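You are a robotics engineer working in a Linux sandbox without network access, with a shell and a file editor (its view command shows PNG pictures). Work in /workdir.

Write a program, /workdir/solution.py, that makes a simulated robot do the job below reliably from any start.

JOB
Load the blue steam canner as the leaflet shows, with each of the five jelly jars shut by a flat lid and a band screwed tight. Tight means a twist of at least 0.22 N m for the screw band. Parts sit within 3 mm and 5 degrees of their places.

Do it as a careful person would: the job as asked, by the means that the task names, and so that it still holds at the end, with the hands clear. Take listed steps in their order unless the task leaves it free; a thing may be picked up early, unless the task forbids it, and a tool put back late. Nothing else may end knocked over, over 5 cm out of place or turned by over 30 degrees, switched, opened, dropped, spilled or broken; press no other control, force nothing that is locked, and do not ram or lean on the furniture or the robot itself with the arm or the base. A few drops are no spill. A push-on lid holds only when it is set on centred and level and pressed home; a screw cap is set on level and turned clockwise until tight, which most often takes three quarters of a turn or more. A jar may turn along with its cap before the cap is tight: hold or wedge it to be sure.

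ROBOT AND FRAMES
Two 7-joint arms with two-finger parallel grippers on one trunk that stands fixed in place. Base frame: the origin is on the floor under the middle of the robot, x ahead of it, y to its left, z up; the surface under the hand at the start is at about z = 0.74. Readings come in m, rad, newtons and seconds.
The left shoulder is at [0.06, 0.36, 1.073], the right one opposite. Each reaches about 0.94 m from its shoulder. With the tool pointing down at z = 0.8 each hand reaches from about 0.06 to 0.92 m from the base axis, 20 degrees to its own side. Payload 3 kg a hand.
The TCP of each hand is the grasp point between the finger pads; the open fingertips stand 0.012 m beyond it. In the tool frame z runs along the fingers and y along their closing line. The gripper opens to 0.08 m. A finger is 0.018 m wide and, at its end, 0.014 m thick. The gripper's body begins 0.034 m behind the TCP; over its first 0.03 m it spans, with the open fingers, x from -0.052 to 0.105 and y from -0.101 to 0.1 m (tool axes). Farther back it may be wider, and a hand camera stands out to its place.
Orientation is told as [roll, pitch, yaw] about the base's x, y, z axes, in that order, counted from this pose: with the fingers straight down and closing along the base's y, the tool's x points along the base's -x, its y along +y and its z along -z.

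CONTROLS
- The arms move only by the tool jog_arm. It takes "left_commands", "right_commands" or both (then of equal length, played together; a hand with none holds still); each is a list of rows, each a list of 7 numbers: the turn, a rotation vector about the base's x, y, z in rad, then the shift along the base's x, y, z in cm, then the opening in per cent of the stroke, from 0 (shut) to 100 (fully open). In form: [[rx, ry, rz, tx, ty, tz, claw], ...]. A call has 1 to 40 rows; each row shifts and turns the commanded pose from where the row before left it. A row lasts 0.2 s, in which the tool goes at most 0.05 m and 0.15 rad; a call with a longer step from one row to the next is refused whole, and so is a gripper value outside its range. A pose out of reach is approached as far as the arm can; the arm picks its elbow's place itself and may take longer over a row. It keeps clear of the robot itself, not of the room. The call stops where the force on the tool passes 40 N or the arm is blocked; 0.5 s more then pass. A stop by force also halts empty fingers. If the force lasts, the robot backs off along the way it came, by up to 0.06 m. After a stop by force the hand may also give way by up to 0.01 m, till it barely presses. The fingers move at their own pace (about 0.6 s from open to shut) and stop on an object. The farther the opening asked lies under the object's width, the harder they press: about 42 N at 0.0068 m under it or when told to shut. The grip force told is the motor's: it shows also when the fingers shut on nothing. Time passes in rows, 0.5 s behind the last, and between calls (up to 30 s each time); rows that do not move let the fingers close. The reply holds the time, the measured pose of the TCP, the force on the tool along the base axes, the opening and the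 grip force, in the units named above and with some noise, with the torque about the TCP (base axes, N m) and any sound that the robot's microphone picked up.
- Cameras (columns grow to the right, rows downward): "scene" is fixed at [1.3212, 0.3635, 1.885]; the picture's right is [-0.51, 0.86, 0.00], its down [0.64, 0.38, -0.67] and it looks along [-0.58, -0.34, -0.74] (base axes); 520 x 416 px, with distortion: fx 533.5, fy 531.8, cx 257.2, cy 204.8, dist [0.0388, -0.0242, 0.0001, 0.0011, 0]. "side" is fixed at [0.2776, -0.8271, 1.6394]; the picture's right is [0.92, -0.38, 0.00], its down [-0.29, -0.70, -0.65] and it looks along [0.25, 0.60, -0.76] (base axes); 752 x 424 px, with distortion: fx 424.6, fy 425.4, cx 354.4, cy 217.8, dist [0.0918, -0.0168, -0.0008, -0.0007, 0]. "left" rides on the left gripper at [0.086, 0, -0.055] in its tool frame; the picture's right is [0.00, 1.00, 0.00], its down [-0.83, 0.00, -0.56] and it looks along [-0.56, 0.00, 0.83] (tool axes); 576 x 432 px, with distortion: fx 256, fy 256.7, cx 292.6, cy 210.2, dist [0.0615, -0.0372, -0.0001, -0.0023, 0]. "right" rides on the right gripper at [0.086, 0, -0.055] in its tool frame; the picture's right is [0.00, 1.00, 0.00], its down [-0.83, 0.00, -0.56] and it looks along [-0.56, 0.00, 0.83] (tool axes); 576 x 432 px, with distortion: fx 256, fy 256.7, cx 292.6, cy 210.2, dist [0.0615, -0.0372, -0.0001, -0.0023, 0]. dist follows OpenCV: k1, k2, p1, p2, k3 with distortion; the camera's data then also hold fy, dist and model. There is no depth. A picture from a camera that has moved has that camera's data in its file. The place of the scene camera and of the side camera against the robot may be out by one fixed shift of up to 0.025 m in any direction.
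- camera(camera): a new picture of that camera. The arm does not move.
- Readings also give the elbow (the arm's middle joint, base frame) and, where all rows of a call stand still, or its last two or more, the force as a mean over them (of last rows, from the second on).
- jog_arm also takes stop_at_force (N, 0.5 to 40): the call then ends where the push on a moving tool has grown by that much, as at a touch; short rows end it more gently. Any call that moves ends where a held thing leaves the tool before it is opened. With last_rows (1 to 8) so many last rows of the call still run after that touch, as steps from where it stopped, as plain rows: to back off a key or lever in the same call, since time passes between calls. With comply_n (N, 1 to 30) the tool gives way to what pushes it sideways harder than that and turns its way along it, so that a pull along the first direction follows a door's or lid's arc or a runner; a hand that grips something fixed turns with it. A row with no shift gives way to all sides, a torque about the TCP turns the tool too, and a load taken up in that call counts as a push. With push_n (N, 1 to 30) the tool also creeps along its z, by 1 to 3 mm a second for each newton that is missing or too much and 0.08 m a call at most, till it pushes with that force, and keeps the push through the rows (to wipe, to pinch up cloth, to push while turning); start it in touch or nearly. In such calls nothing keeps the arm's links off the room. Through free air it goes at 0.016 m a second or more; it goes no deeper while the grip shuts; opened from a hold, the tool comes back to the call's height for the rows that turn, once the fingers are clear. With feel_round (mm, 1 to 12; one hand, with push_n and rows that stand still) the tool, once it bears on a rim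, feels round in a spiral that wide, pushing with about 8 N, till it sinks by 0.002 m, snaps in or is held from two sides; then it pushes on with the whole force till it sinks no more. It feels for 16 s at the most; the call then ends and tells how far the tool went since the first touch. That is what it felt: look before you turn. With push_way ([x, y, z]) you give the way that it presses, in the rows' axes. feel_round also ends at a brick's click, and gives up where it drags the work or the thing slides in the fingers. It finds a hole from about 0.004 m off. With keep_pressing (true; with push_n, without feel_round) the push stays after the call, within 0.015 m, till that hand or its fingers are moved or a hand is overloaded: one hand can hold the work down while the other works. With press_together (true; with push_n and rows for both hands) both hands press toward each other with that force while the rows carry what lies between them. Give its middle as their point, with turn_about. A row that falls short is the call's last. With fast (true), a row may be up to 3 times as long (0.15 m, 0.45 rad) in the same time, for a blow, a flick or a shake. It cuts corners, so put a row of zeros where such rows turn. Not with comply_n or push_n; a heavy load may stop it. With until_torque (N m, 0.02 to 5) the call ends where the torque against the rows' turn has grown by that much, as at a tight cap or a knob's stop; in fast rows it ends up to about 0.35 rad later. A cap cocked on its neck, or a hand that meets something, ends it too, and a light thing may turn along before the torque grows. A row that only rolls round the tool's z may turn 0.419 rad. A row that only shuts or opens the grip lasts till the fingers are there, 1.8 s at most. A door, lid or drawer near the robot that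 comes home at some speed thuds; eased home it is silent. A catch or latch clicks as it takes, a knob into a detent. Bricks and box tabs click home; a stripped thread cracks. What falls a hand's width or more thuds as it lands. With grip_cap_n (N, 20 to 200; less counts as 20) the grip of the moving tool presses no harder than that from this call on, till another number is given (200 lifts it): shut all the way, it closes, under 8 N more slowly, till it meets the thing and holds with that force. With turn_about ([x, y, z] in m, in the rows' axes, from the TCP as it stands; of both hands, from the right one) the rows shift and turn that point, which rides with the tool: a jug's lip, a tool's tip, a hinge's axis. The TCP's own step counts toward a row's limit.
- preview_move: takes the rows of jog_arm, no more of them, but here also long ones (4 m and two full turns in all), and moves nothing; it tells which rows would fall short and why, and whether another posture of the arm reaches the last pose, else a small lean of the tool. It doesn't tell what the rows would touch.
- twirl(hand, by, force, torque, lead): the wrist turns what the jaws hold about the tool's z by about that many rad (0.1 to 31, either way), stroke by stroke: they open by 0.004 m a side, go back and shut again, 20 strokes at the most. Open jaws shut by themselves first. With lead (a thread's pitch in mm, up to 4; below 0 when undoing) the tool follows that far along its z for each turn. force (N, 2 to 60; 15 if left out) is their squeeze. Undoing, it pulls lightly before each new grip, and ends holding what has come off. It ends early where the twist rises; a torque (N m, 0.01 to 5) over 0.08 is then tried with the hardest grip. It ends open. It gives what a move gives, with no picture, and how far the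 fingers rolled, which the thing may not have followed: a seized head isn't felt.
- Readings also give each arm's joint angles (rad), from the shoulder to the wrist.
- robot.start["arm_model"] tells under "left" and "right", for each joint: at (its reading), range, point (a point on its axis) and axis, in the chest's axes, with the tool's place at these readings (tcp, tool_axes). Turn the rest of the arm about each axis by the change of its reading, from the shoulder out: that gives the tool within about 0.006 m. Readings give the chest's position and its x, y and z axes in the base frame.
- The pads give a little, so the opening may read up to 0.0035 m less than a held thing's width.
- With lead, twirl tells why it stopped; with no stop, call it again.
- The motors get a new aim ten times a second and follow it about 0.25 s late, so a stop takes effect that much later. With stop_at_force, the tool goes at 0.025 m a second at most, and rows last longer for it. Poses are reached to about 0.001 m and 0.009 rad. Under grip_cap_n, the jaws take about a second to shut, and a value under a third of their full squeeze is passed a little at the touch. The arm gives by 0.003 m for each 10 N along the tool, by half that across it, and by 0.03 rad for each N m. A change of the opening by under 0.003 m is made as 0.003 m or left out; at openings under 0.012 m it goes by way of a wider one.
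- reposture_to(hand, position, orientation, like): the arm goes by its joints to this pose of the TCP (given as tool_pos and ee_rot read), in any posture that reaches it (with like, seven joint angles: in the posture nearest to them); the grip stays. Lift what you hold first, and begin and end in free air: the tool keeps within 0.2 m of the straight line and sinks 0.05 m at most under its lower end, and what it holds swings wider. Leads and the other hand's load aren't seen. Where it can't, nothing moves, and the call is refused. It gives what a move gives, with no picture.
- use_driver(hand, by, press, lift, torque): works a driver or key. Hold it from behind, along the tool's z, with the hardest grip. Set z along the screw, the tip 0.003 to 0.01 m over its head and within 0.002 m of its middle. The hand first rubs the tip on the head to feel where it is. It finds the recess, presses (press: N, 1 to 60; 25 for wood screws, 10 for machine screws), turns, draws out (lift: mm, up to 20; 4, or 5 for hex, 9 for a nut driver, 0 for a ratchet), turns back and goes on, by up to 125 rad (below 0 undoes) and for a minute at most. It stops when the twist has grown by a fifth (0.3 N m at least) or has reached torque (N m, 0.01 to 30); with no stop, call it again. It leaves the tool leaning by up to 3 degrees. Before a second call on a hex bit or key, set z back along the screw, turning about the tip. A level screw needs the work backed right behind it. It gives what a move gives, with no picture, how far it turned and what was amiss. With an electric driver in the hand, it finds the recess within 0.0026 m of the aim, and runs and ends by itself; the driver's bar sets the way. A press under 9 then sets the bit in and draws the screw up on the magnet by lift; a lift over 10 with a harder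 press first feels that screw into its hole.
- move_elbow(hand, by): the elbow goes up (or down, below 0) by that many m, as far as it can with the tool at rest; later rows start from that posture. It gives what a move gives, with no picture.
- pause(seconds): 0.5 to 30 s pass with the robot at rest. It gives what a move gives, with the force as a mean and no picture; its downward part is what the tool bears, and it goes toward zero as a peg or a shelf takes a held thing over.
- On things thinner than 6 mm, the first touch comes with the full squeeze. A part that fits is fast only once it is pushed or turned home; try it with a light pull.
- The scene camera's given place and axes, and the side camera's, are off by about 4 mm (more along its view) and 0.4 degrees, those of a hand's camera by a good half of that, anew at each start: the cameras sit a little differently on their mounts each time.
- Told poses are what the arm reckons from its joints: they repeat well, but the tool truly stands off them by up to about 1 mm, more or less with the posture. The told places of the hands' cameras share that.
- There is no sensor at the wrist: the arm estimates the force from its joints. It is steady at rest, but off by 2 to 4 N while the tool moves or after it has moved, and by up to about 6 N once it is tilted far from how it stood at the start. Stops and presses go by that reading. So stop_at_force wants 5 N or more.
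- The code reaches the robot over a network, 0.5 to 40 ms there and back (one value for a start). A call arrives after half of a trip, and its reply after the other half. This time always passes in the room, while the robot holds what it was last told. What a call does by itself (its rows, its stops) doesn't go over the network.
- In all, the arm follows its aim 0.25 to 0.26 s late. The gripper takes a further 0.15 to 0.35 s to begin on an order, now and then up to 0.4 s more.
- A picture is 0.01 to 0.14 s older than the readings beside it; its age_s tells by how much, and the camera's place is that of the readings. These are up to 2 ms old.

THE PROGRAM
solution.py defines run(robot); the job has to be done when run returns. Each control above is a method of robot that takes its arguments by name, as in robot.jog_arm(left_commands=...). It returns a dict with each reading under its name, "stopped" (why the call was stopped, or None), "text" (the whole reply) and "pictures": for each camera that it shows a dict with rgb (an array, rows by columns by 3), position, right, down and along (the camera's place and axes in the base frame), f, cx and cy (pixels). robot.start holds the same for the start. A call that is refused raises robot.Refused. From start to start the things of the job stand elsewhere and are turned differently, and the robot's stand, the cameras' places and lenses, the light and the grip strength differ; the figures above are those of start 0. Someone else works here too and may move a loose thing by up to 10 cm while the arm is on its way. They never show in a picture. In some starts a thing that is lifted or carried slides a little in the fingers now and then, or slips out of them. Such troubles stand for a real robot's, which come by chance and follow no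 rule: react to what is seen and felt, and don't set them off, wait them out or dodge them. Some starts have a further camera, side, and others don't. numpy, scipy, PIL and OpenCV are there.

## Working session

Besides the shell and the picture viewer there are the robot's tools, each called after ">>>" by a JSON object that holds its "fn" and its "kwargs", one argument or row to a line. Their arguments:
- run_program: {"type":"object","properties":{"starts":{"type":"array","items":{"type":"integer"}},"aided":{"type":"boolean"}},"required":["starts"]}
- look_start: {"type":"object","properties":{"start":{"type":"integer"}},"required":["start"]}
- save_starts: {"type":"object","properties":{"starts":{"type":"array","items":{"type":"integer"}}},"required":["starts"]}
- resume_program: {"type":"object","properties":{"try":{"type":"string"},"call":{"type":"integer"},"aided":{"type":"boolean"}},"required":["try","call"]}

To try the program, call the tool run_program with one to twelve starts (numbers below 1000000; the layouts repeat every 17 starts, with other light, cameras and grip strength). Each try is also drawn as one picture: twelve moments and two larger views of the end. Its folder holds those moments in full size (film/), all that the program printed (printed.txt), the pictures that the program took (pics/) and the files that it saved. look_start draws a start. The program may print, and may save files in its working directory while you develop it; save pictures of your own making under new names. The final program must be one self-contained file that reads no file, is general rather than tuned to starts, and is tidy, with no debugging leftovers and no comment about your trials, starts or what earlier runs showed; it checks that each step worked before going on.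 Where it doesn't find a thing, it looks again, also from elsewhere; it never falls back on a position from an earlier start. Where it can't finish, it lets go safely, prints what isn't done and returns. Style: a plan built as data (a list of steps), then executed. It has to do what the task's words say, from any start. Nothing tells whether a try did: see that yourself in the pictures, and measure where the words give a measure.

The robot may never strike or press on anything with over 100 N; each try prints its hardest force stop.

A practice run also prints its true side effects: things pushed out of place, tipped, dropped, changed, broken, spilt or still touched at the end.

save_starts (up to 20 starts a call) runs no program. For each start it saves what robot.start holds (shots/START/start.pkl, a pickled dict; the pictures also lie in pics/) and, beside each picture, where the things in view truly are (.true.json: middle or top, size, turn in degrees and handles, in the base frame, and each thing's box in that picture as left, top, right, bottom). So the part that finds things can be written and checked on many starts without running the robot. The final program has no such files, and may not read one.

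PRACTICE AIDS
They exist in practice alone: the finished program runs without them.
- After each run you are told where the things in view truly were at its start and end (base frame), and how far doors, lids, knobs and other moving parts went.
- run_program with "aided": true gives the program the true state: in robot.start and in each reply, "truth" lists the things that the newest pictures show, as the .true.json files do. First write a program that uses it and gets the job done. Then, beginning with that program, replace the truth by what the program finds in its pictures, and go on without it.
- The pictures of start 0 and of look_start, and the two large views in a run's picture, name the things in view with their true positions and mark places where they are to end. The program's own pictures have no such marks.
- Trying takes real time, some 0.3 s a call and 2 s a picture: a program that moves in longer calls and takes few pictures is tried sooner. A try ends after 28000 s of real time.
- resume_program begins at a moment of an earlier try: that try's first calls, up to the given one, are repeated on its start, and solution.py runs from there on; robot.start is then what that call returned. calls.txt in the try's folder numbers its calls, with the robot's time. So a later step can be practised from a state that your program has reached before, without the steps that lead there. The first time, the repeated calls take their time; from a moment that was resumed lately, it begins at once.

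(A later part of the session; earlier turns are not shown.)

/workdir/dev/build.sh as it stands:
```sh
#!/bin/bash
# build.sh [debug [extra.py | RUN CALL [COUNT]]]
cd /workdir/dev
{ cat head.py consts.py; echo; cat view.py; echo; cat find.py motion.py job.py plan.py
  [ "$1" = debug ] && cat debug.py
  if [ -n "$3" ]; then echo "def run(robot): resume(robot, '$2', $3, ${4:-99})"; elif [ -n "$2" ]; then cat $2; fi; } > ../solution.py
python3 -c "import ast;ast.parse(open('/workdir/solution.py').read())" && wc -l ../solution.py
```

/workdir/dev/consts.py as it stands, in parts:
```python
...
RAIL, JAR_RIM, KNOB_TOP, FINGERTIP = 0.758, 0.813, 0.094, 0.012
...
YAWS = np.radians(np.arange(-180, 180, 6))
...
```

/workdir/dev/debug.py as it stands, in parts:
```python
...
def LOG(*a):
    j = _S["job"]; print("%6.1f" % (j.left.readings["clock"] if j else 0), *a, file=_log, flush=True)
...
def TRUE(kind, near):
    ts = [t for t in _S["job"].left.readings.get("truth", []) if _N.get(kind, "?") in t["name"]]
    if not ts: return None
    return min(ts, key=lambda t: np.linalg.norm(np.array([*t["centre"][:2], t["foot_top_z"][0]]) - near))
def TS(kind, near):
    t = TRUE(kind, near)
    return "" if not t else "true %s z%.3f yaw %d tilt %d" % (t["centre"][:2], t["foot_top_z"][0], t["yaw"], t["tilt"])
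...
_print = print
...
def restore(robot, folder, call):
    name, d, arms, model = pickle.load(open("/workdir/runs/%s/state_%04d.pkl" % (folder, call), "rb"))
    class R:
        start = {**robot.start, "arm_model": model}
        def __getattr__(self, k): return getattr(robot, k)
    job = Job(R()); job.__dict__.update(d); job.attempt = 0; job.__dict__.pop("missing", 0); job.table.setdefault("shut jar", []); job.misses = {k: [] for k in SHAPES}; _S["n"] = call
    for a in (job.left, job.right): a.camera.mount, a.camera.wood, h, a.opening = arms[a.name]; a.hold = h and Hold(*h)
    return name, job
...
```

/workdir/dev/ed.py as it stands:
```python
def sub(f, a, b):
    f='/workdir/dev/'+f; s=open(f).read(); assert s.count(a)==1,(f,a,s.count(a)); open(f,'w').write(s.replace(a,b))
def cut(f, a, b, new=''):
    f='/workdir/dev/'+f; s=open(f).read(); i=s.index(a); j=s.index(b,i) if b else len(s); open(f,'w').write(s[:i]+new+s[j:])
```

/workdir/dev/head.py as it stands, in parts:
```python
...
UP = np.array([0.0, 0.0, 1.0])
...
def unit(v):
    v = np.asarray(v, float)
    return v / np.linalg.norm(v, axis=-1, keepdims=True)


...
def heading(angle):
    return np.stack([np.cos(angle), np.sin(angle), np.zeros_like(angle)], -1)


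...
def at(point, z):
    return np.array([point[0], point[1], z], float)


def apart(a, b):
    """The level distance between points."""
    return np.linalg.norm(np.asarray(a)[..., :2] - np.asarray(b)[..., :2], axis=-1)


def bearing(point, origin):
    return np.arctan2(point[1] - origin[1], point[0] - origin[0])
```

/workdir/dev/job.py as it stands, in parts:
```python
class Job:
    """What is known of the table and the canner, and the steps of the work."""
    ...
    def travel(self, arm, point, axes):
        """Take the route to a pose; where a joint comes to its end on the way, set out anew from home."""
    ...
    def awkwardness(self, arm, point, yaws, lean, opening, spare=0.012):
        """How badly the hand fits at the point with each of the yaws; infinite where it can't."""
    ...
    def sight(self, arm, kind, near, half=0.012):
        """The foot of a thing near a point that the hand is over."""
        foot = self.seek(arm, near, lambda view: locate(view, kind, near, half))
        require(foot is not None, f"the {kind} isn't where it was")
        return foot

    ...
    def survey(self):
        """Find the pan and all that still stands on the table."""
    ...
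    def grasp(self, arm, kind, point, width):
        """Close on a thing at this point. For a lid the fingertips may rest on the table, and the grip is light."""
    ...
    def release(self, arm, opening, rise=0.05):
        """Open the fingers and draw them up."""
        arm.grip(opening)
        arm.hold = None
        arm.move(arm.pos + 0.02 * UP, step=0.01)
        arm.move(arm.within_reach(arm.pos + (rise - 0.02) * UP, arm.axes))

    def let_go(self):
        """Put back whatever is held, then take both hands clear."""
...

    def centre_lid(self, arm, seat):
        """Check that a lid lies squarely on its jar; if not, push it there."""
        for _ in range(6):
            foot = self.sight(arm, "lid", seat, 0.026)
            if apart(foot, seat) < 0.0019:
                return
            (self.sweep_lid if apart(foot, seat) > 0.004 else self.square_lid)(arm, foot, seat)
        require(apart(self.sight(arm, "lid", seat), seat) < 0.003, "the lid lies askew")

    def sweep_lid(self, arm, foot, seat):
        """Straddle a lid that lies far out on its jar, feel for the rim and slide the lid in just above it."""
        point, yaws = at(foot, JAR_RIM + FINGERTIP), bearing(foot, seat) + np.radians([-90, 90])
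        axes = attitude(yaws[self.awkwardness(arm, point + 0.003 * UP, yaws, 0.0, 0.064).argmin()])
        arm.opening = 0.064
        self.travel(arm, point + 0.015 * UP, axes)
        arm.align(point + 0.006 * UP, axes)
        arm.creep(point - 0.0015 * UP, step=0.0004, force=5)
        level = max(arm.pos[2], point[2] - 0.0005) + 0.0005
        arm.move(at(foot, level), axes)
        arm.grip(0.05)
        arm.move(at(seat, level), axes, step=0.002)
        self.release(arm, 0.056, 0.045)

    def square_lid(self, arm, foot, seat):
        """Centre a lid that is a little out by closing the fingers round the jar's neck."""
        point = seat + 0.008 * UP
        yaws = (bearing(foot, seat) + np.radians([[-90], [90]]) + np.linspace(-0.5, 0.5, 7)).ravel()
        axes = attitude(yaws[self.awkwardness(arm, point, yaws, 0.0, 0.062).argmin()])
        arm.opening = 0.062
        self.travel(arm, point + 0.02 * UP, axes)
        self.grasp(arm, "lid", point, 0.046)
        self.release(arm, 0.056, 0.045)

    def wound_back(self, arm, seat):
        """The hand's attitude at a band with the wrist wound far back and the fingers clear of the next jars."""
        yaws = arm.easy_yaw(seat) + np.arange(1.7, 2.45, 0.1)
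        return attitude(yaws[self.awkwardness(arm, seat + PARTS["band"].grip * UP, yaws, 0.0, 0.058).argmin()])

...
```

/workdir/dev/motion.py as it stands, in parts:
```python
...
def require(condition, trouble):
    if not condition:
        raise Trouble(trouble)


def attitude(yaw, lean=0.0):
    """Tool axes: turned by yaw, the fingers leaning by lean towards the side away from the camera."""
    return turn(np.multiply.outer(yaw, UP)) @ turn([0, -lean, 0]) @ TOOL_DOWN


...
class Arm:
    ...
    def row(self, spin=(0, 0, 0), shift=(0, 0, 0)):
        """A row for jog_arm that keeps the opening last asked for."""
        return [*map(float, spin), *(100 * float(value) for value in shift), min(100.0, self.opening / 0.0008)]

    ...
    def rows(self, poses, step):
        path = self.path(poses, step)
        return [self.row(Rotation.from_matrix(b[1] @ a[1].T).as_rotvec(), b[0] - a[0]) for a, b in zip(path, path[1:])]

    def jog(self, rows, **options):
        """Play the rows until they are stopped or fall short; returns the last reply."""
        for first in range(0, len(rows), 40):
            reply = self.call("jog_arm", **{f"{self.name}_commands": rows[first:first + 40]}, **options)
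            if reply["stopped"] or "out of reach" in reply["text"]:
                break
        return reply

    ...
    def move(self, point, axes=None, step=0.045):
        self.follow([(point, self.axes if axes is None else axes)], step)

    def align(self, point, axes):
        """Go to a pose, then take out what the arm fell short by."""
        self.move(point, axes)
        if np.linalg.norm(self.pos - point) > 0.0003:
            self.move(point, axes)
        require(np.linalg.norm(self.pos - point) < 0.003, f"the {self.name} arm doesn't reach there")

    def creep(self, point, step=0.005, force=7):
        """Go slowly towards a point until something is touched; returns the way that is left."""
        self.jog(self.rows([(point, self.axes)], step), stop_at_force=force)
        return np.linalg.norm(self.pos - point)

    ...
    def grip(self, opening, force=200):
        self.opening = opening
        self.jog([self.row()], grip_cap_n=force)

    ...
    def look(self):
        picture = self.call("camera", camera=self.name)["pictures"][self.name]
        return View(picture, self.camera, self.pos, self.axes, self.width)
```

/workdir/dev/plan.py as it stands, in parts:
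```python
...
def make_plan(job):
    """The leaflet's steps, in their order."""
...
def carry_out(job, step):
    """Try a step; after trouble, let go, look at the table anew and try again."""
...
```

>>> {"fn": "resume_program", "kwargs": {
  "try": "051_start204",
  "call": 155,
  "aided": true
}}

```text
start 204: the program ran to its end; ended at 2518 s after 1553 calls; force stops 0; side effects: none; picture: runs/065_start204/film.png
truly, at the start (base frame, m): canner pan middle [0.608, -0.138, 0.759], turned -89.0 degrees; jar rack middle [0.646, -0.521, 0.771], turned -168.0 degrees; small jelly jar middle [0.412, 0.363, 0.769], turned -88.0 degrees; flat sealing lid middle [0.407, -0.259, 0.76], turned -93.0 degrees; small jelly jar middle [0.399, 0.278, 0.769], turned -5.0 degrees; flat sealing lid middle [0.404, -0.322, 0.76], turned -93.0 degrees; small jelly jar middle [0.462, 0.051, 0.769], turned -67.0 degrees; flat sealing lid middle [0.401, -0.385, 0.76], turned -93.0 degrees; small jelly jar middle [0.422, -0.073, 0.769], turned -3.0 degrees; flat sealing lid middle [0.399, -0.448, 0.76], turned -93.0 degrees; small jelly jar middle [0.538, 0.025, 0.769], turned -93.0 degrees; flat sealing lid middle [0.396, -0.511, 0.76], turned -93.0 degrees; glass canner dome middle [0.65, 0.179, 0.787], turned 5.0 degrees; dial thermometer middle [0.662, -0.328, 0.763], turned 0.0 degrees; screw band middle [0.496, -0.287, 0.746], turned -86.0 degrees; screw band middle [0.502, -0.366, 0.746], turned -88.0 degrees
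truly, at the end (base frame, m): canner pan middle [0.609, -0.138, 0.759], turned -89.0 degrees; jar rack middle [0.611, -0.137, 0.775], turned -130.0 degrees; small jelly jar middle [0.626, -0.195, 0.784], turned -126.0 degrees; flat sealing lid middle [0.633, -0.08, 0.813], turned -101.0 degrees; small jelly jar middle [0.561, -0.169, 0.784], turned -96.0 degrees; flat sealing lid middle [0.56, -0.169, 0.813], turned -141.0 degrees; small jelly jar middle [0.566, -0.099, 0.784], turned -21.0 degrees; flat sealing lid middle [0.626, -0.196, 0.813], turned -68.0 degrees; small jelly jar middle [0.672, -0.14, 0.784], turned -77.0 degrees; flat sealing lid middle [0.565, -0.099, 0.813], turned -48.0 degrees; small jelly jar middle [0.633, -0.08, 0.784], turned -122.0 degrees; flat sealing lid middle [0.678, -0.171, 0.777], turned 178.0 degrees; glass canner dome middle [0.65, 0.179, 0.787], turned 5.0 degrees; dial thermometer middle [0.662, -0.328, 0.763], turned 0.0 degrees; screw band middle [0.496, -0.287, 0.746], turned -86.0 degrees; screw band middle [0.502, -0.366, 0.746], turned -88.0 degrees
jar lifted
jar lifted
jar lifted
jar lifted
jar lifted
jar lifted
jar lifted
jar lifted
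jar lifted
jar lifted
jar lifted
jar lifted
jar lifted
jar lifted
jar lifted
jar lifted
jar lifted
jar lifted
jar lifted
fell at once 0.01117422215146453
10>0wwwqq!13 5>6wqqqqqthe lid lies askew 7>0wwq!6 15>1ww!5 12>1wqqqqq 15>0ww 8>1wq 6>1w 4>1wwwq!4 7>5wqwwwwthe lid lies askew 15>0wwq!5 10>1wq!5 18>1wwwwq!5 12>3wwq 5>0wqwwq!3
12>0wwwq!3 13>0wwqwq!3 12>1wqqwq 3>0wq 11>5wwqqqwthe lid lies askew!3 16>4wwwwww!6 13>1wwwwwq!5 8>1wwwq!32
```

```bash
cd /workdir; grep -n TRIAL runs/065_start204/log.txt | head -4; awk '/TRIAL/{n++} n<2' runs/065_start204/log.txt | sed -n '/lid 5 on/,$p' | cut -c1-210 | tail -60
```

```text
66: 509.2 TRIAL 10>0wwwqq!13 [ 0.556 -0.169  0.813] [ 0.556 -0.169  0.784]
79: 613.1 TRIAL 5>6wqqqqqthe lid lies askew [ 0.627 -0.202  0.814] [ 0.626 -0.196  0.784]
86: 701.1 TRIAL 7>0wwq!6 [ 0.564 -0.099  0.813] [ 0.564 -0.099  0.784]
91: 749.2 TRIAL 15>1ww!5 [ 0.56  -0.168  0.813] [ 0.559 -0.168  0.784]
 393.2 STEP #240 lid 5 on its jar
 393.2 #240 serve [right jar 0.7850] -> 0 
 393.2 #240 choose [right [[ 0.402  -0.324   0.7645]] [ 0.5562 -0.1688  0.8237] 0.0580 0.0000] -> [0 A(1.57,-0.00) A(0.52,-0.00)] 
 396.5 #242 locate lid [ 0.4033 -0.3219] moved [1.2 2.1] fit 0.53 err [-0.7  0.1] z0.758 tilt 0
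 398.1 #244 locate lid [ 0.4034 -0.3215] moved [0.2 0.4] fit 0.46 err [-0.6  0.5] z0.758 tilt 0
 407.2 #250 grasp [right lid [ 0.4034 -0.3215  0.7645] 0.0440] ->  at [ 0.4032 -0.3209  0.7647] w 0.0444 true [0.404, -0.322] z0.758 yaw -93 tilt 0
 412.3 #253 locate jar [ 0.5553 -0.1687] moved [-0.9  0.1] fit 0.39 err [-0.7 -0.7] z0.755 tilt 0
 417.1 #257 lower lid -> [ 0.5553 -0.1687  0.8132] at [ 0.5558 -0.1687  0.8251] left 5.2 true [0.555, -0.169] z0.818 yaw -153 tilt 1
 420.9 #261 locate lid [ 0.556  -0.1688] moved [ 0.7 -0.1] fit 0.70 err [-1.   0.2] z0.811 tilt 0
 420.9 #261 centre_lid [right [ 0.5553 -0.1687  0.8115]] ->  true [0.557, -0.169] z0.811 yaw -152 tilt 0 | true [0.556, -0.168] z0.755 yaw -101 tilt 0
 420.9    cpu 0.4
 431.9 #273 locate lid [ 0.5668 -0.1712] moved [10.8 -2.2] fit 0.56 err [0.8 0.8] z0.813 tilt 0
 450.6 #284 locate lid [ 0.5605 -0.1687] moved [4.5 0.3] fit 0.38 err [0.5 1.3] z0.809 tilt 5
 465.9 #294 locate lid [ 0.5602 -0.1683] moved [4.2 0.7] fit 0.39 err [0.2 0.7] z0.809 tilt 5
 481.9 #305 locate lid [ 0.5596 -0.1675] moved [3.6 1.5] fit 0.44 err [-0.4  1.5] z0.810 tilt 4
 490.6 #309 grasp [right lid [ 0.556  -0.169   0.8195] 0.0460] ->  at [ 0.5557 -0.1699  0.8195] w 0.0440 true [0.558, -0.172] z0.811 yaw -158 tilt 4
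 494.4 #313 locate lid [ 0.5564 -0.1712] moved [ 0.4 -2.2] fit 0.49 err [-1.6  0.8] z0.811 tilt 4
 505.4 #317 grasp [right lid [ 0.556  -0.169   0.8195] 0.0460] ->  at [ 0.5554 -0.169   0.8194] w 0.0444 true [0.556, -0.169] z0.811 yaw -158 tilt 0
 509.2 #321 locate lid [ 0.5548 -0.1687] moved [-1.2  0.3] fit 0.67 err [-1.2  0.3] z0.811 tilt 0
 509.2 #321 centre_lid [right [ 0.556  -0.169   0.8115]] ->  true [0.556, -0.169] z0.811 yaw -158 tilt 0 | true [0.556, -0.169] z0.755 yaw -101 tilt 0
 509.2 TRIAL 10>0wwwqq!13 [ 0.556 -0.169  0.813] [ 0.556 -0.169  0.784]
 524.0 #335 locate lid [ 0.6291 -0.1971] moved [ 4.1 -0.1] fit 0.42 err [-0.9  0.9] z0.810 tilt 5
 539.7 #345 locate lid [ 0.6271 -0.1967] moved [2.1 0.3] fit 0.43 err [-0.9  0.3] z0.810 tilt 4
 548.0 #349 grasp [right lid [ 0.625  -0.197   0.8195] 0.0460] ->  at [ 0.6249 -0.1975  0.8192] w 0.0440 true [0.626, -0.201] z0.811 yaw -70 tilt 5
 551.8 #353 locate lid [ 0.6251 -0.1992] moved [ 0.1 -2.2] fit 0.35 err [-0.9  1.8] z0.810 tilt 5
 565.8 #357 grasp [right lid [ 0.625  -0.197   0.8195] 0.0460] ->  at [ 0.6253 -0.1969  0.8196] w 0.0480 true [0.626, -0.199] z0.810 yaw -69 tilt 6
 569.6 #361 locate lid [ 0.6266 -0.1996] moved [ 1.6 -2.6] fit 0.51 err [0.6 0.4] z0.810 tilt 5
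 582.4 #365 grasp [right lid [ 0.625  -0.197   0.8195] 0.0460] ->  at [ 0.6254 -0.1962  0.8195] w 0.0472 true [0.625, -0.199] z0.810 yaw -70 tilt 6
 586.2 #369 locate lid [ 0.6256 -0.2009] moved [ 0.6 -3.9] fit 0.41 err [-0.4  0.1] z0.810 tilt 5
 595.8 #373 grasp [right lid [ 0.625  -0.197   0.8195] 0.0460] ->  at [ 0.6249 -0.1973  0.8204] w 0.0448 true [0.622, -0.199] z0.809 yaw -68 tilt 8
 599.4 #377 locate lid [ 0.6226 -0.1979] moved [-2.4 -0.9] fit 0.44 err [1.6 1.1] z0.810 tilt 6
 609.5 #381 grasp [right lid [ 0.625  -0.197   0.8195] 0.0460] ->  at [ 0.6253 -0.1972  0.8193] w 0.0444 true [0.627, -0.202] z0.810 yaw -72 tilt 6
 613.1 #385 locate lid [ 0.626  -0.2001] moved [ 1.  -3.1] fit 0.35 err [-1.   1.9] z0.810 tilt 6
```

```bash
cd /workdir/dev; cat > x14.py <<'E'

def run(robot):
    name, job = restore(robot, '051_start204', 155); plan = make_plan(job); i = [s.name for s in plan].index(name)
    for s in plan[i:i + 5]: carry_out(job, s)
    arm, rng, res = job.right, np.random.default_rng(1), {}
    job.travel(arm, at(job.rack, 0.95), attitude(0)); arm.look()
    def TL(kind, p): return np.array(TRUE(kind, p)["centre"])
    def sweep(foot, seat, over, narrow, lift):
        point, yaws = at(foot, JAR_RIM + FINGERTIP), bearing(foot, seat) + np.radians([-90, 90])
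        axes = attitude(yaws[job.awkwardness(arm, point + 0.003 * UP, yaws, 0.0, 0.064).argmin()])
        arm.opening = 0.064 if apart(foot, seat) > 0.004 else 0.058
        job.travel(arm, point + 0.015 * UP, axes)
        arm.align(point + 0.006 * UP, axes)
        arm.creep(point - 0.0015 * UP, step=0.0004, force=5)
        level = max(arm.pos[2], point[2] - 0.0005) + lift
        arm.move(at(foot, level), axes)
        arm.grip(narrow)
        arm.move(at(seat + over * unit(seat - foot), level), axes, step=0.002)
        job.release(arm, 0.056, 0.045)
    V = {"o35": (0.0035, 0.05, 0.0005), "o50": (0.005, 0.05, 0.0005), "n47": (0.0015, 0.0465, 0.0005)}
    near = [p for p in range(5) if apart(job.jars[p], arm.shoulder) < 0.785]; Z = {p: 0.8246 for p in near}; k = 0
    for _ in range(110):
        p = near[_ % len(near)]; seat = at(job.jars[p], 0.8115)
        axes = attitude(YAWS[job.awkwardness(arm, seat + 0.012 * UP, YAWS, 0.0, 0.058).argmin()])
        arm.opening = 0.058; l = TL("lid", seat); job.travel(arm, at(l, 0.845), axes)
        arm.align(at(l, Z[p] + max(0, l[2] - 0.814)), axes); arm.grip(0.0, 20); arm.move(arm.pos + 0.008 * UP, step=0.002)
        j = TL("jar", seat - 0.05 * UP)
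        if j[2] > 0.785: arm.move(at(l, Z[p]), step=0.002); job.release(arm, 0.058); Z[p] += 0.0003; continue
        if TL("lid", seat)[2] < 0.817: job.release(arm, 0.058); Z[p] -= 0.0002; continue
        d, a = rng.uniform(0.002, 0.012), rng.uniform(0, 6.3)
        arm.move(at(j, 0.8285) + d * heading(a)); job.release(arm, 0.052, 0.04)
        job.jars[p] = at(j, 0.755); seat = at(j, 0.8115); l0 = TL("lid", seat)
        def others(): return np.array([TL("lid", at(f, 0.8115)) - TL("jar", f) for q, f in enumerate(job.jars) if q != p])
        o0, v, trail = others(), list(V)[k % len(V)], []
        if l0[2] < 0.805: _print("fell at once", d); break
        for n in range(5):
            l, j = TL("lid", seat), TL("jar", seat - 0.05 * UP); trail.append("%.0f" % (1e3 * apart(l, j)))
            if n == 4 or l[2] < 0.805 or apart(l, j) < 0.0019 and TRUE("lid", seat)["tilt"] < 2: break
            sweep(at(l, 0.8115) + at(rng.normal(0, 0.0008, 2), 0), at(j, 0.8115) + at(rng.normal(0, 0.0004, 2), 0), *V[v])
        k += 1; moved = apart(others(), o0).max()
        res.setdefault(v, []).append(">".join(trail) + ("!%.0f" % (1e3 * moved) if moved > 0.0021 else "")); LOG("TRIAL", v, res[v][-1])
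        if l[2] < 0.805: _print("fell"); break
    for v, r in res.items(): _print(v, " ".join(r))
    _print(Z)
E
./build.sh debug x14.py
```

```text
1666 ../solution.py
```

>>> {"fn": "resume_program", "kwargs": {
  "try": "051_start204",
  "call": 155,
  "aided": true
}}

```text
start 204: the program crashed; ended at 2561 s after 1336 calls; force stops 0; side effects: none; picture: runs/066_start204/film.png
truly, at the start (base frame, m): canner pan middle [0.608, -0.138, 0.759], turned -89.0 degrees; jar rack middle [0.646, -0.521, 0.771], turned -168.0 degrees; small jelly jar middle [0.412, 0.363, 0.769], turned -88.0 degrees; flat sealing lid middle [0.407, -0.259, 0.76], turned -93.0 degrees; small jelly jar middle [0.399, 0.278, 0.769], turned -5.0 degrees; flat sealing lid middle [0.404, -0.322, 0.76], turned -93.0 degrees; small jelly jar middle [0.462, 0.051, 0.769], turned -67.0 degrees; flat sealing lid middle [0.401, -0.385, 0.76], turned -93.0 degrees; small jelly jar middle [0.422, -0.073, 0.769], turned -3.0 degrees; flat sealing lid middle [0.399, -0.448, 0.76], turned -93.0 degrees; small jelly jar middle [0.538, 0.025, 0.769], turned -93.0 degrees; flat sealing lid middle [0.396, -0.511, 0.76], turned -93.0 degrees; glass canner dome middle [0.65, 0.179, 0.787], turned 5.0 degrees; dial thermometer middle [0.662, -0.328, 0.763], turned 0.0 degrees; screw band middle [0.496, -0.287, 0.746], turned -86.0 degrees; screw band middle [0.502, -0.366, 0.746], turned -88.0 degrees
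truly, at the end (base frame, m): canner pan middle [0.609, -0.138, 0.759], turned -89.0 degrees; jar rack middle [0.61, -0.137, 0.775], turned -129.0 degrees; small jelly jar middle [0.625, -0.195, 0.784], turned -138.0 degrees; flat sealing lid middle [0.632, -0.08, 0.813], turned -80.0 degrees; small jelly jar middle [0.56, -0.169, 0.784], turned -110.0 degrees; flat sealing lid middle [0.626, -0.195, 0.813], turned -160.0 degrees; small jelly jar middle [0.564, -0.098, 0.784], turned -27.0 degrees; flat sealing lid middle [0.67, -0.187, 0.768], turned -71.0 degrees; small jelly jar middle [0.669, -0.14, 0.784], turned -68.0 degrees; flat sealing lid middle [0.56, -0.104, 0.815], turned -70.0 degrees; small jelly jar middle [0.633, -0.081, 0.784], turned -114.0 degrees; flat sealing lid middle [0.669, -0.141, 0.813], turned -66.0 degrees; glass canner dome middle [0.65, 0.179, 0.787], turned 5.0 degrees; dial thermometer middle [0.662, -0.328, 0.763], turned 0.0 degrees; screw band middle [0.496, -0.287, 0.746], turned -86.0 degrees; screw band middle [0.502, -0.366, 0.746], turned -88.0 degrees
Traceback (most recent call last):
  File "solution.py", line 1648, in run
    arm.align(at(l, Z[p] + max(0, l[2] - 0.814)), axes); arm.grip(0.0, 20); arm.move(arm.pos + 0.008 * UP, step=0.002)
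                                                                            ~~~~~~~~^^^^^^^^^^^^^^^^^^^^^^^^^^^^^^^^^^
  File "solution.py", line 588, in move
    self.follow([(point, self.axes if axes is None else axes)], step)
    ~~~~~~~~~~~^^^^^^^^^^^^^^^^^^^^^^^^^^^^^^^^^^^^^^^^^^^^^^^^^^^^^^
  File "solution.py", line 583, in follow
    require(not reply["stopped"], f"the {self.name} arm was {reply['stopped']}")
    ~~~~~~~^^^^^^^^^^^^^^^^^^^^^^^^^^^^^^^^^^^^^^^^^^^^^^^^^^^^^^^^^^^^^^^^^^^^^
  File "solution.py", line 474, in require
    raise Trouble(trouble)
<run_path>.Trouble: the right arm was stopped in row 3 (right hand): the held thing left the tool; the commanded pose is now the measured one
```

```bash
cd /workdir; for v in o35 o50 n47; do echo -n "$v: "; grep "TRIAL $v" runs/066_start204/log.txt | awk '{print $4}' | tr '\n' ' '; echo; done; tail -12 runs/066_start204/log.txt | cut -c1-220
```

```text
o35: 6>4>0 6>0 11>7>1 9>1 4>6>4>1 11>1 5>3>5>4>1 6>1 10>1 11>1!115 2>0!3 5>0!114 8>4>4>0 7>1 
o50: 8>0 3>4>0 3>3>0 8>3>3>4>5 10>4>0 4>0 11>5>0 6>4>1 6>3>4>4>1 3>0 9>0 6>3>0 5>0!115 9>1!115 
n47: 3>0 7>1 9>4>5>0 11>8>4>4>1 6>1 6>7>1 7>0 8>4>0!113 5>3>4>0!113 8>1 7>1!115 8>0 6>1!7 
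2184.4 TRIAL o50 9>0
2219.1 TRIAL n47 7>1!115
2268.9 TRIAL o35 5>0!114
2307.5    #1341 right jog_arm {'stop_at_force': 5} [ 0.6267 -0.1917  0.826 ] yaw 2.32 F [-0.4 -3.6 -1.5] T [0.62 0.03 0.01] w 0.0592 stopped in row 18 (right hand): the force on the tool changed by as much as was asked; 
2315.3 TRIAL o50 6>3>0
2348.1 TRIAL n47 8>0
2417.5 TRIAL o35 8>4>4>0
2448.8 TRIAL o50 5>0!115
2491.6 TRIAL n47 6>1!7
2523.8 TRIAL o35 7>1
2555.4 TRIAL o50 9>1!115
2561.4    #1491 right jog_arm {} [ 0.5645 -0.0991  0.8286] yaw 2.41 F [ 0.7 -0.2 -0.6] T [ 0.06 -0.12  0.09] w 0.0352 stopped in row 3 (right hand): the held thing left the tool; the commanded pose is now the measured on
```

```bash
cd /workdir; grep -n "TRIAL" runs/066_start204/log.txt | sed -n 18,32p | tr '\n' ';'; echo; n=$(grep -n '!11' runs/066_start204/log.txt | head -1 | cut -d: -f1); sed -n "$((n-8)),$((n+2))p" runs/066_start204/log.txt | cut -c1-200; echo; for r in runs/05[13-9]_start* runs/06[01]_start*; do [ -f $r/log.txt ] && awk -v r=$r '/ lower lid/{s=""; on=1} on&&/locate lid/{match($0,/moved \[[^]]*\]/); split(substr($0,RSTART+7,RLENGTH-8),a," "); s=s sprintf(" %.0f",sqrt(a[1]^2+a[2]^2))} on&&/centre_lid|PRINT/{ if (split(s,b," ")>1) print r, s; on=0}' $r/log.txt; done | sed 's/runs\///' | tr '\n' ';'
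```

```text
79:1442.7 TRIAL n47 6>7>1;80:1526.8 TRIAL o35 5>3>5>4>1;82:1576.4 TRIAL o50 11>5>0;84:1607.7 TRIAL n47 7>0;85:1660.0 TRIAL o35 6>1;86:1708.4 TRIAL o50 6>4>1;88:1772.1 TRIAL n47 8>4>0!113;90:1805.1 TRIAL o35 10>1;91:1908.0 TRIAL o50 6>3>4>4>1;93:1974.0 TRIAL n47 5>3>4>0!113;95:2005.4 TRIAL o35 11>1!115;96:2037.3 TRIAL o50 3>0;97:2070.5 TRIAL n47 8>1;99:2134.7 TRIAL o35 2>0!3;100:2184.4 TRIAL o50 9>0;
1526.8 TRIAL o35 5>3>5>4>1
1552.3    #912 right jog_arm {'stop_at_force': 5} [ 0.5729 -0.0969  0.8262] yaw 1.63 F [-0.6 -3.4 -0.9] T [ 0.36 -0.16  0.26] w 0.0640 stopped in row 17 (right hand): the force on the tool changed by 
1576.4 TRIAL o50 11>5>0
1599.7    #940 right jog_arm {'stop_at_force': 5} [ 0.5632 -0.1758  0.8264] yaw 0.85 F [ 0.  -2.4  1.1] T [0.47 0.07 0.02] w 0.0644 stopped in row 17 (right hand): the force on the tool changed by as 
1607.7 TRIAL n47 7>0
1660.0 TRIAL o35 6>1
1708.4 TRIAL o50 6>4>1
1747.8    #1023 right jog_arm {'stop_at_force': 5} [ 0.5553 -0.1614  0.8261] yaw 0.23 F [-0.4 -3.3 -0.5] T [0.62 0.03 0.01] w 0.0644 stopped in row 18 (right hand): the force on the tool changed by as
1772.1 TRIAL n47 8>4>0!113
1797.0    #1052 right jog_arm {'stop_at_force': 5} [ 0.6167 -0.2046  0.8249] yaw 2.52 F [ 0.  -2.6  1.9] T [ 0.37 -0.02  0.16] w 0.0640 stopped in row 20 (right hand): the force on the tool changed by
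1805.1 TRIAL o35 10>1

051_start215  3 1;051_start218  5 1;051_start219  5 1;061_start204  19 1;061_start204  13 3 14 5 0;061_start204  18 3 1;061_start204  18 3 1;061_start204  16 5 2;
```

```bash
cd /workdir/dev; python3 - <<'E'
from ed import sub,cut
cut('job.py','    def centre_lid(','    def wound_back','''    def centre_lid(self, arm, seat):
        """Check that a lid lies squarely on its jar; if not, push it there."""
        for _ in range(8):
            foot = self.sight(arm, "lid", seat, 0.026)
            if apart(foot, seat) < 0.0019:
                return
            self.sweep_lid(arm, foot, seat)
        require(apart(self.sight(arm, "lid", seat), seat) < 0.003, "the lid lies askew")

    def sweep_lid(self, arm, foot, seat):
        """Straddle a lid that lies askew on its jar, feel for the rim and slide the lid in just above it."""
        point, yaws = at(foot, JAR_RIM + FINGERTIP), bearing(foot, seat) + np.radians([-90, 90])
        arm.opening = 0.064 if apart(foot, seat) > 0.004 else 0.058
        axes = attitude(yaws[self.awkwardness(arm, point + 0.003 * UP, yaws, 0.0, arm.opening).argmin()])
        self.travel(arm, point + 0.015 * UP, axes)
        arm.align(point + 0.006 * UP, axes)
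        arm.creep(point - 0.0015 * UP, step=0.0004, force=5)
        level = max(arm.pos[2], point[2] - 0.0005) + 0.0005
        arm.move(at(foot, level), axes)
        arm.grip(0.05)
        arm.move(at(seat + 0.0035 * unit(seat - foot), level), axes, step=0.002)
        self.release(arm, 0.056, 0.045)

''')
E
cat > x13.py <<'E'

def run(robot):
    name, job = restore(robot, '051_start204', 155); plan = make_plan(job); i = [s.name for s in plan].index(name)
    for s in plan[i:i + 5]: carry_out(job, s)
    arm, rng, moves, out = job.right, np.random.default_rng(5), [], []
    f0 = Job.sweep_lid
    Job.sweep_lid = lambda j, *a: (moves.append("w"), f0(j, *a))[1]
    def TL(kind, p): return np.array(TRUE(kind, p)["centre"])
    near = [p for p in range(5) if apart(job.jars[p], arm.shoulder) < 0.785]; Z = {p: 0.8248 for p in near}
    try:
      for k in range(45):
        p = near[k % len(near)]; seat = at(job.jars[p], 0.8115)
        axes = attitude(YAWS[job.awkwardness(arm, seat + 0.012 * UP, YAWS, 0.0, 0.058).argmin()])
        arm.opening = 0.058; job.travel(arm, seat + 0.05 * UP, axes); arm.look()
        l = TL("lid", seat)
        if apart(l, seat) > 0.03: continue
        arm.align(at(l, Z[p]), axes); arm.grip(0.0, 20); arm.jog(arm.rows([(arm.pos + 0.006 * UP, axes)], 0.002))
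        j = TL("jar", seat - 0.05 * UP)
        if j[2] > 0.785: arm.jog(arm.rows([(at(l, Z[p]), axes)], 0.002)); job.release(arm, 0.058); Z[p] += 0.0003; continue
        if TL("lid", seat)[2] < 0.816: job.release(arm, 0.058); Z[p] -= 0.0002; continue
        d, a = rng.uniform(0.002, 0.017), rng.uniform(0, 6.3)
        arm.jog(arm.rows([(at(j, 0.8285) + d * heading(a), axes)], 0.02) + [arm.row()] * 2); job.release(arm, 0.052, 0.04)
        job.jars[p] = at(j, 0.755); seat = at(j, 0.8115); l0 = TL("lid", seat); moves.clear()
        if l0[2] < 0.805: LOG("TRIAL fell-at-once"); continue
        def others(): return np.array([TL("lid", at(f, 0.8115)) - TL("jar", f) for q, f in enumerate(job.jars) if q != p])
        o0 = others()
        try: job.centre_lid(arm, seat)
        except Trouble as e: moves.append(str(e))
        l, j = TL("lid", seat), TL("jar", seat - 0.05 * UP); moved = apart(others(), o0).max()
        LOG("TRIAL", "%.0f>%.0f%s/t%d%s" % (1e3 * apart(l0, seat), 1e3 * apart(l, j), "".join(moves), TRUE("lid", seat)["tilt"], "" if moved < 0.0021 else "!%.0f" % (moved * 1e3)))
    except Trouble as e: _print(e)
E
./build.sh debug x13.py
```

```text
1643 ../solution.py
```

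>>> {"fn": "resume_program", "kwargs": {
  "try": "051_start204",
  "call": 155,
  "aided": true
}}

```text
start 204: the program ran to its end; ended at 2107 s after 1212 calls; force stops 0; side effects: none; picture: runs/067_start204/film.png
truly, at the start (base frame, m): canner pan middle [0.608, -0.138, 0.759], turned -89.0 degrees; jar rack middle [0.646, -0.521, 0.771], turned -168.0 degrees; small jelly jar middle [0.412, 0.363, 0.769], turned -88.0 degrees; flat sealing lid middle [0.407, -0.259, 0.76], turned -93.0 degrees; small jelly jar middle [0.399, 0.278, 0.769], turned -5.0 degrees; flat sealing lid middle [0.404, -0.322, 0.76], turned -93.0 degrees; small jelly jar middle [0.462, 0.051, 0.769], turned -67.0 degrees; flat sealing lid middle [0.401, -0.385, 0.76], turned -93.0 degrees; small jelly jar middle [0.422, -0.073, 0.769], turned -3.0 degrees; flat sealing lid middle [0.399, -0.448, 0.76], turned -93.0 degrees; small jelly jar middle [0.538, 0.025, 0.769], turned -93.0 degrees; flat sealing lid middle [0.396, -0.511, 0.76], turned -93.0 degrees; glass canner dome middle [0.65, 0.179, 0.787], turned 5.0 degrees; dial thermometer middle [0.662, -0.328, 0.763], turned 0.0 degrees; screw band middle [0.496, -0.287, 0.746], turned -86.0 degrees; screw band middle [0.502, -0.366, 0.746], turned -88.0 degrees
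truly, at the end (base frame, m): canner pan middle [0.609, -0.139, 0.759], turned -89.0 degrees; jar rack middle [0.611, -0.138, 0.775], turned -129.0 degrees; small jelly jar middle [0.626, -0.196, 0.784], turned -133.0 degrees; flat sealing lid middle [0.588, -0.055, 0.767], turned 164.0 degrees; small jelly jar middle [0.561, -0.171, 0.784], turned -101.0 degrees; flat sealing lid middle [0.561, -0.17, 0.813], turned -175.0 degrees; small jelly jar middle [0.565, -0.1, 0.784], turned -36.0 degrees; flat sealing lid middle [0.626, -0.196, 0.813], turned -83.0 degrees; small jelly jar middle [0.671, -0.141, 0.784], turned -77.0 degrees; flat sealing lid middle [0.565, -0.101, 0.813], turned -38.0 degrees; small jelly jar middle [0.633, -0.083, 0.784], turned -117.0 degrees; flat sealing lid middle [0.671, -0.141, 0.813], turned -116.0 degrees; glass canner dome middle [0.65, 0.179, 0.787], turned 5.0 degrees; dial thermometer middle [0.662, -0.328, 0.763], turned 0.0 degrees; screw band middle [0.496, -0.287, 0.746], turned -86.0 degrees; screw band middle [0.502, -0.366, 0.746], turned -88.0 degrees
```

```bash
cd /workdir; r=$(ls -d runs/*_start204 | tail -1); echo $r; grep TRIAL $r/log.txt | sed 's/.*TRIAL //' | tr '\n' ' '
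```

```text
runs/067_start204
13>1w/t0 9>1w/t0 0>0/t0 8>1www/t0!7 1>1/t0 11>4wwwwwwww/t4!3 7>1ww/t0 16>1w/t0 6>1wwww/t0 12>0wwwww/t0 8>3w/t3 15>0w/t0 12>1w/t0!102 5>0w/t0 15>3w/t3!114 13>0ww/t0 9>1ww/t0!114 5>1w/t0 12>3wwwww/t3!7 6>1w/t0!116 7>0ww/t0!4 5>0ww/t0 14>3www/t3!102 11>4wwwww/t3!9 1>1/t0 3>4ww/t3 7>1ww/t0 5>1ww/t0 9>1w/t0!10 13>1w/t0 12>1w/t0 
```

```bash
cd /workdir; grep -h "centre_lid" runs/05[1]_start*/log.txt runs/045_start*/log.txt | sed 's/.*-> *true//; s/|.*//' | awk '{print $NF}' | sort -n | uniq -c | tr '\n' ';'; echo; grep -h "centre_lid" runs/067_start204/log.txt | wc -l; awk '/TRIAL/{print s, "=>", $3; s=""} /locate lid \[/{match($0,/moved \[[^]]*\]/); split(substr($0,RSTART+7,RLENGTH-8),a," "); s=s sprintf(" %.1f(t%s,f%s)",sqrt(a[1]^2+a[2]^2),$NF,substr($0,index($0,"fit ")+5,3))}' runs/067_start204/log.txt | tail -30 | cut -c1-190
cat > dev/x15.py <<'E'

_rel = Job.release
_offs = [(0.0045, 0.0), (0.005, 1.5), (0.0055, 3.1), (0.0045, 4.5), (0.007, 2.3)]
def __rel(job, arm, opening, rise=0.05):
    if arm.hold and arm.hold.kind == "lid" and _offs:
        d, a = _offs.pop(0); p = arm.pos
        arm.move(p + 0.001 * UP + d * heading(bearing(p, job.rack) + a))
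    _rel(job, arm, opening, rise)
Job.release = __rel
Job.centre_lid = lambda j, a, s: (a.look(), LOG("LEFT", TS("lid", s), TS("jar", s)))
def run(robot):
    name, job = restore(robot, '051_start204', 155); plan = make_plan(job); i = [s.name for s in plan].index(name)
    for s in plan[i:i + 20]:
        if "tight" in s.name:
            if "screwed" in job.pockets:
                p = job.pockets.index("screwed"); job.right.look(); f = at(job.jars[p], 0.81)
                LOG("RESULT", TS("lid", f), "|", TS("jar", f), "|", TS("band", f)); job.pockets[p] = "tight"
        else:
            try: job.attempt = 0; LOG("STEP", s.name); s.action()
            except Trouble as e: LOG("FAIL", e); job.let_go(); job.pockets = ["tight" if q == "band" else q for q in job.pockets]; job.survey()
E
dev/build.sh debug x15.py
```

```text
     60 ->;     59 0;      1 3;
36
 9.4(t9,f.32) 0.9(t0,f.68) => 9>1w/t0
 0.8(t0,f.56) => 0>0/t0
 8.4(t8,f.33) 2.4(t4,f.44) 5.2(t4,f.43) 1.3(t0,f.59) => 8>1www/t0!7
 1.5(t0,f.66) => 1>1/t0
 11.9(t0,f.59) 3.2(t4,f.57) 2.4(t0,f.66) 3.2(t4,f.50) 3.9(t4,f.46) 2.5(t4,f.45) 3.7(t4,f.45) 3.3(t4,f.50) 2.3(t4,f.54) => 11>4wwwwwwww/t4!3
 7.0(t7,f.31) 4.0(t5,f.42) 1.6(t0,f.67) => 7>1ww/t0
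 15.2(t0,f.49) 1.5(t0,f.67) => 16>1w/t0
 6.1(t5,f.42) 3.2(t4,f.45) 2.2(t0,f.54) 3.0(t4,f.54) 1.6(t0,f.67) => 6>1wwww/t0
 12.7(t0,f.58) 2.2(t4,f.50) 2.4(t4,f.49) 2.0(t0,f.69) 2.3(t3,f.58) 1.0(t0,f.68) => 12>0wwwww/t0
 7.0(t7,f.38) 1.7(t3,f.56) => 8>3w/t3
 15.8(t0,f.61) 0.4(t0,f.63) => 15>0w/t0
 10.3(t0,f.62) 1.2(t0,f.63) => 12>1w/t0!102
 5.4(t4,f.47) 0.7(t0,f.55) => 5>0w/t0
 14.6(t0,f.49) 1.5(t3,f.49) => 15>3w/t3!114
 12.2(t0,f.50) 5.2(t4,f.44) 1.1(t0,f.68) => 13>0ww/t0
 8.5(t8,f.41) 3.5(t4,f.38) 1.3(t0,f.62) => 9>1ww/t0!114
 5.9(t4,f.52) 0.7(t0,f.66) => 5>1w/t0
 13.8(t0,f.52) 5.3(t4,f.50) 2.1(t0,f.67) 2.0(t3,f.50) 2.3(t0,f.56) 1.5(t3,f.51) => 12>3wwwww/t3!7
 5.7(t5,f.46) 0.3(t0,f.73) => 6>1w/t0!116
 6.9(t7,f.36) 2.6(t0,f.67) 1.0(t0,f.66) => 7>0ww/t0!4
 5.3(t4,f.49) 3.3(t4,f.53) 1.7(t0,f.63) => 5>0ww/t0
 14.4(t0,f.52) 10.4(t0,f.51) 4.1(t6,f.40) 0.8(t3,f.51) => 14>3www/t3!102
 11.3(t0,f.59) 3.0(t4,f.46) 3.4(t4,f.51) 2.5(t4,f.45) 2.5(t0,f.66) 1.9(t3,f.58) => 11>4wwwww/t3!9
 1.8(t0,f.69) => 1>1/t0
 3.7(t4,f.54) 3.1(t0,f.70) 1.4(t3,f.55) => 3>4ww/t3
 6.5(t8,f.37) 3.4(t4,f.54) 1.8(t0,f.69) => 7>1ww/t0
 6.4(t4,f.42) 2.5(t3,f.46) 1.3(t0,f.67) => 5>1ww/t0
 8.3(t8,f.40) 1.4(t0,f.66) => 9>1w/t0!10
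 12.2(t0,f.60) 0.7(t0,f.69) => 13>1w/t0
 13.6(t0,f.47) 1.2(t0,f.54) => 12>1w/t0
1632 ../solution.py
```

>>> {"fn": "resume_program", "kwargs": {
  "try": "051_start204",
  "call": 155,
  "aided": true
}}

```text
start 204: the program ran to its end; ended at 740 s after 255 calls; force stops 0; side effects: none; picture: runs/068_start204/film.png
truly, at the start (base frame, m): canner pan middle [0.608, -0.138, 0.759], turned -89.0 degrees; jar rack middle [0.646, -0.521, 0.771], turned -168.0 degrees; small jelly jar middle [0.412, 0.363, 0.769], turned -88.0 degrees; flat sealing lid middle [0.407, -0.259, 0.76], turned -93.0 degrees; small jelly jar middle [0.399, 0.278, 0.769], turned -5.0 degrees; flat sealing lid middle [0.404, -0.322, 0.76], turned -93.0 degrees; small jelly jar middle [0.462, 0.051, 0.769], turned -67.0 degrees; flat sealing lid middle [0.401, -0.385, 0.76], turned -93.0 degrees; small jelly jar middle [0.422, -0.073, 0.769], turned -3.0 degrees; flat sealing lid middle [0.399, -0.448, 0.76], turned -93.0 degrees; small jelly jar middle [0.538, 0.025, 0.769], turned -93.0 degrees; flat sealing lid middle [0.396, -0.511, 0.76], turned -93.0 degrees; glass canner dome middle [0.65, 0.179, 0.787], turned 5.0 degrees; dial thermometer middle [0.662, -0.328, 0.763], turned 0.0 degrees; screw band middle [0.496, -0.287, 0.746], turned -86.0 degrees; screw band middle [0.502, -0.366, 0.746], turned -88.0 degrees
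truly, at the end (base frame, m): canner pan middle [0.608, -0.138, 0.759], turned -89.0 degrees; jar rack middle [0.608, -0.136, 0.775], turned -131.0 degrees; small jelly jar middle [0.623, -0.194, 0.784], turned 91.0 degrees; flat sealing lid middle [0.631, -0.08, 0.813], turned 114.0 degrees; small jelly jar middle [0.558, -0.169, 0.784], turned 130.0 degrees; flat sealing lid middle [0.558, -0.169, 0.813], turned 70.0 degrees; small jelly jar middle [0.563, -0.096, 0.784], turned -59.0 degrees; flat sealing lid middle [0.623, -0.195, 0.813], turned 141.0 degrees; small jelly jar middle [0.669, -0.141, 0.784], turned -94.0 degrees; flat sealing lid middle [0.563, -0.097, 0.813], turned -86.0 degrees; small jelly jar middle [0.631, -0.08, 0.784], turned 110.0 degrees; flat sealing lid middle [0.669, -0.141, 0.813], turned -119.0 degrees; glass canner dome middle [0.65, 0.179, 0.787], turned 5.0 degrees; dial thermometer middle [0.662, -0.328, 0.763], turned 0.0 degrees; screw band middle [0.631, -0.08, 0.811], turned -66.0 degrees; screw band middle [0.563, -0.096, 0.811], turned -85.0 degrees
```

```bash
cd /workdir; r=$(ls -d runs/*_start204 | tail -1); echo $r; grep "LEFT\|RESULT\|FAIL\|lower band\|slide band" $r/log.txt | cut -c1-200
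```

```text
runs/068_start204
 311.5 LEFT true [0.67, -0.143] z0.810 yaw -111 tilt 3 true [0.667, -0.144] z0.755 yaw -81 tilt 0
 340.3 LEFT true [0.625, -0.081] z0.809 yaw -115 tilt 8 true [0.632, -0.083] z0.755 yaw -123 tilt 0
 368.8 LEFT true [0.618, -0.192] z0.810 yaw -75 tilt 5 true [0.621, -0.196] z0.755 yaw -130 tilt 0
 398.4 LEFT true [0.566, -0.094] z0.810 yaw -44 tilt 6 true [0.563, -0.099] z0.755 yaw -25 tilt 0
 427.3 LEFT true [0.56, -0.171] z0.810 yaw -155 tilt 5 true [0.556, -0.168] z0.755 yaw -101 tilt 0
 446.8 #278 slide band 0.0 true [-170.9 -142.8 -117.3] tilt 0
 452.2 #283 slide band 0.0 true [-169.6 -142.6 -117.7] tilt 0
 458.9 #289 slide band 0.0 true [-170.3 -142.7 -117.9] tilt 0
 465.1 #293 lower band -> [ 0.6681 -0.1439  0.8076] at [ 0.6699 -0.1436  0.8224] left -0.2 true [0.496, -0.287] z0.740 yaw -86 tilt 0
 496.5 RESULT true [0.67, -0.142] z0.811 yaw -120 tilt 0 | true [0.67, -0.142] z0.755 yaw -94 tilt 0 | true [0.496, -0.287] z0.740 yaw -86 tilt 0
 516.3 #315 slide band 0.0 true [-0.4  1.1  0.3] tilt 0
 520.9 #318 lower band -> [ 0.627  -0.0814  0.8076] at [ 0.6275 -0.0813  0.8276] left 5.3 true [0.627, -0.081] z0.813 yaw 29 tilt 0
 549.9 RESULT true [0.629, -0.081] z0.811 yaw 114 tilt 0 | true [0.629, -0.081] z0.755 yaw 110 tilt 0 | true [0.629, -0.081] z0.805 yaw -65 tilt 0
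 570.0 #340 slide band 0.0 true [  8.6 115.8 -52.2] tilt 0
 575.7 #344 lower band -> [ 0.6189 -0.1917  0.8076] at [ 0.6191 -0.1916  0.8276] left 5.2 true [0.629, -0.081] z0.805 yaw -65 tilt 0
 623.9 RESULT true [0.621, -0.195] z0.811 yaw 142 tilt 0 | true [0.621, -0.195] z0.755 yaw 91 tilt 0 | true [0.629, -0.081] z0.805 yaw -66 tilt 0
 643.8 #370 slide band 0.0 true [ 0.1  0.6 -0.3] tilt 1
 649.5 #374 lower band -> [ 0.5612 -0.0955  0.8076] at [ 0.5619 -0.0953  0.8278] left 5.2 true [0.562, -0.095] z0.813 yaw 80 tilt 1
 682.2 RESULT true [0.562, -0.097] z0.811 yaw -86 tilt 0 | true [0.562, -0.096] z0.755 yaw -59 tilt 0 | true [0.562, -0.096] z0.804 yaw -86 tilt 0
 702.8 #396 slide band 0.0 true [  6.3  72.1 -53.3] tilt 0
 708.3 #400 lower band -> [ 0.5574 -0.171   0.8076] at [ 0.5582 -0.1706  0.828 ] left 5.4 true [0.562, -0.096] z0.804 yaw -86 tilt 0
 739.8 RESULT true [0.558, -0.169] z0.811 yaw 70 tilt 0 | true [0.558, -0.169] z0.755 yaw 130 tilt 0 | true [0.563, -0.096] z0.804 yaw -85 tilt 0
```

```bash
cd /workdir/dev; python3 - <<'E'
from ed import sub,cut
sub('job.py','''        for _ in range(8):
            foot = self.sight(arm, "lid", seat, 0.026)
            if apart(foot, seat) < 0.0019:
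                return
            self.sweep_lid(arm, foot, seat)
        require(apart(self.sight(arm, "lid", seat), seat) < 0.003, "the lid lies askew")
''','''        for _ in range(5):
            foot = self.sight(arm, "lid", seat, 0.026)
            if apart(foot, seat) < 0.0019:
                return
            (self.sweep_lid if apart(foot, seat) > 0.0045 else self.square_lid)(arm, foot, seat)
        require(apart(self.sight(arm, "lid", seat), seat) < 0.0045, "the lid lies askew")
''')
sub('job.py','"""Straddle a lid that lies askew on its jar,','"""Straddle a lid that lies far out on its jar,')
sub('job.py','''        arm.opening = 0.064 if apart(foot, seat) > 0.004 else 0.058
        axes = attitude(yaws[self.awkwardness(arm, point + 0.003 * UP, yaws, 0.0, arm.opening).argmin()])
''','''        axes = attitude(yaws[self.awkwardness(arm, point + 0.003 * UP, yaws, 0.0, 0.062).argmin()])
        arm.opening = 0.062
''')
sub('job.py','''    def wound_back(''','''    def square_lid(self, arm, foot, seat):
        """Centre a lid that is a little out by closing the fingers round the jar's neck."""
        point = seat + 0.008 * UP
        yaws = (bearing(foot, seat) + np.radians([[-90], [90]]) + np.linspace(-0.3, 0.3, 5)).ravel()
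        axes = attitude(yaws[self.awkwardness(arm, point, yaws, 0.0, 0.06).argmin()])
        arm.opening = 0.06
        self.travel(arm, point + 0.02 * UP, axes)
        self.grasp(arm, "lid", point, 0.046)
        self.release(arm, 0.056, 0.045)

    def wound_back(''')
E
./build.sh; awk 'length>120' ../solution.py; cp ../solution.py final_v3.py; diff final_v2.py final_v3.py | grep -c '^[<>]'; md5sum ../solution.py
```

```text
1504 ../solution.py
61
57511ab2077dc3ce7f6a5f999fcdae6d  ../solution.py
```

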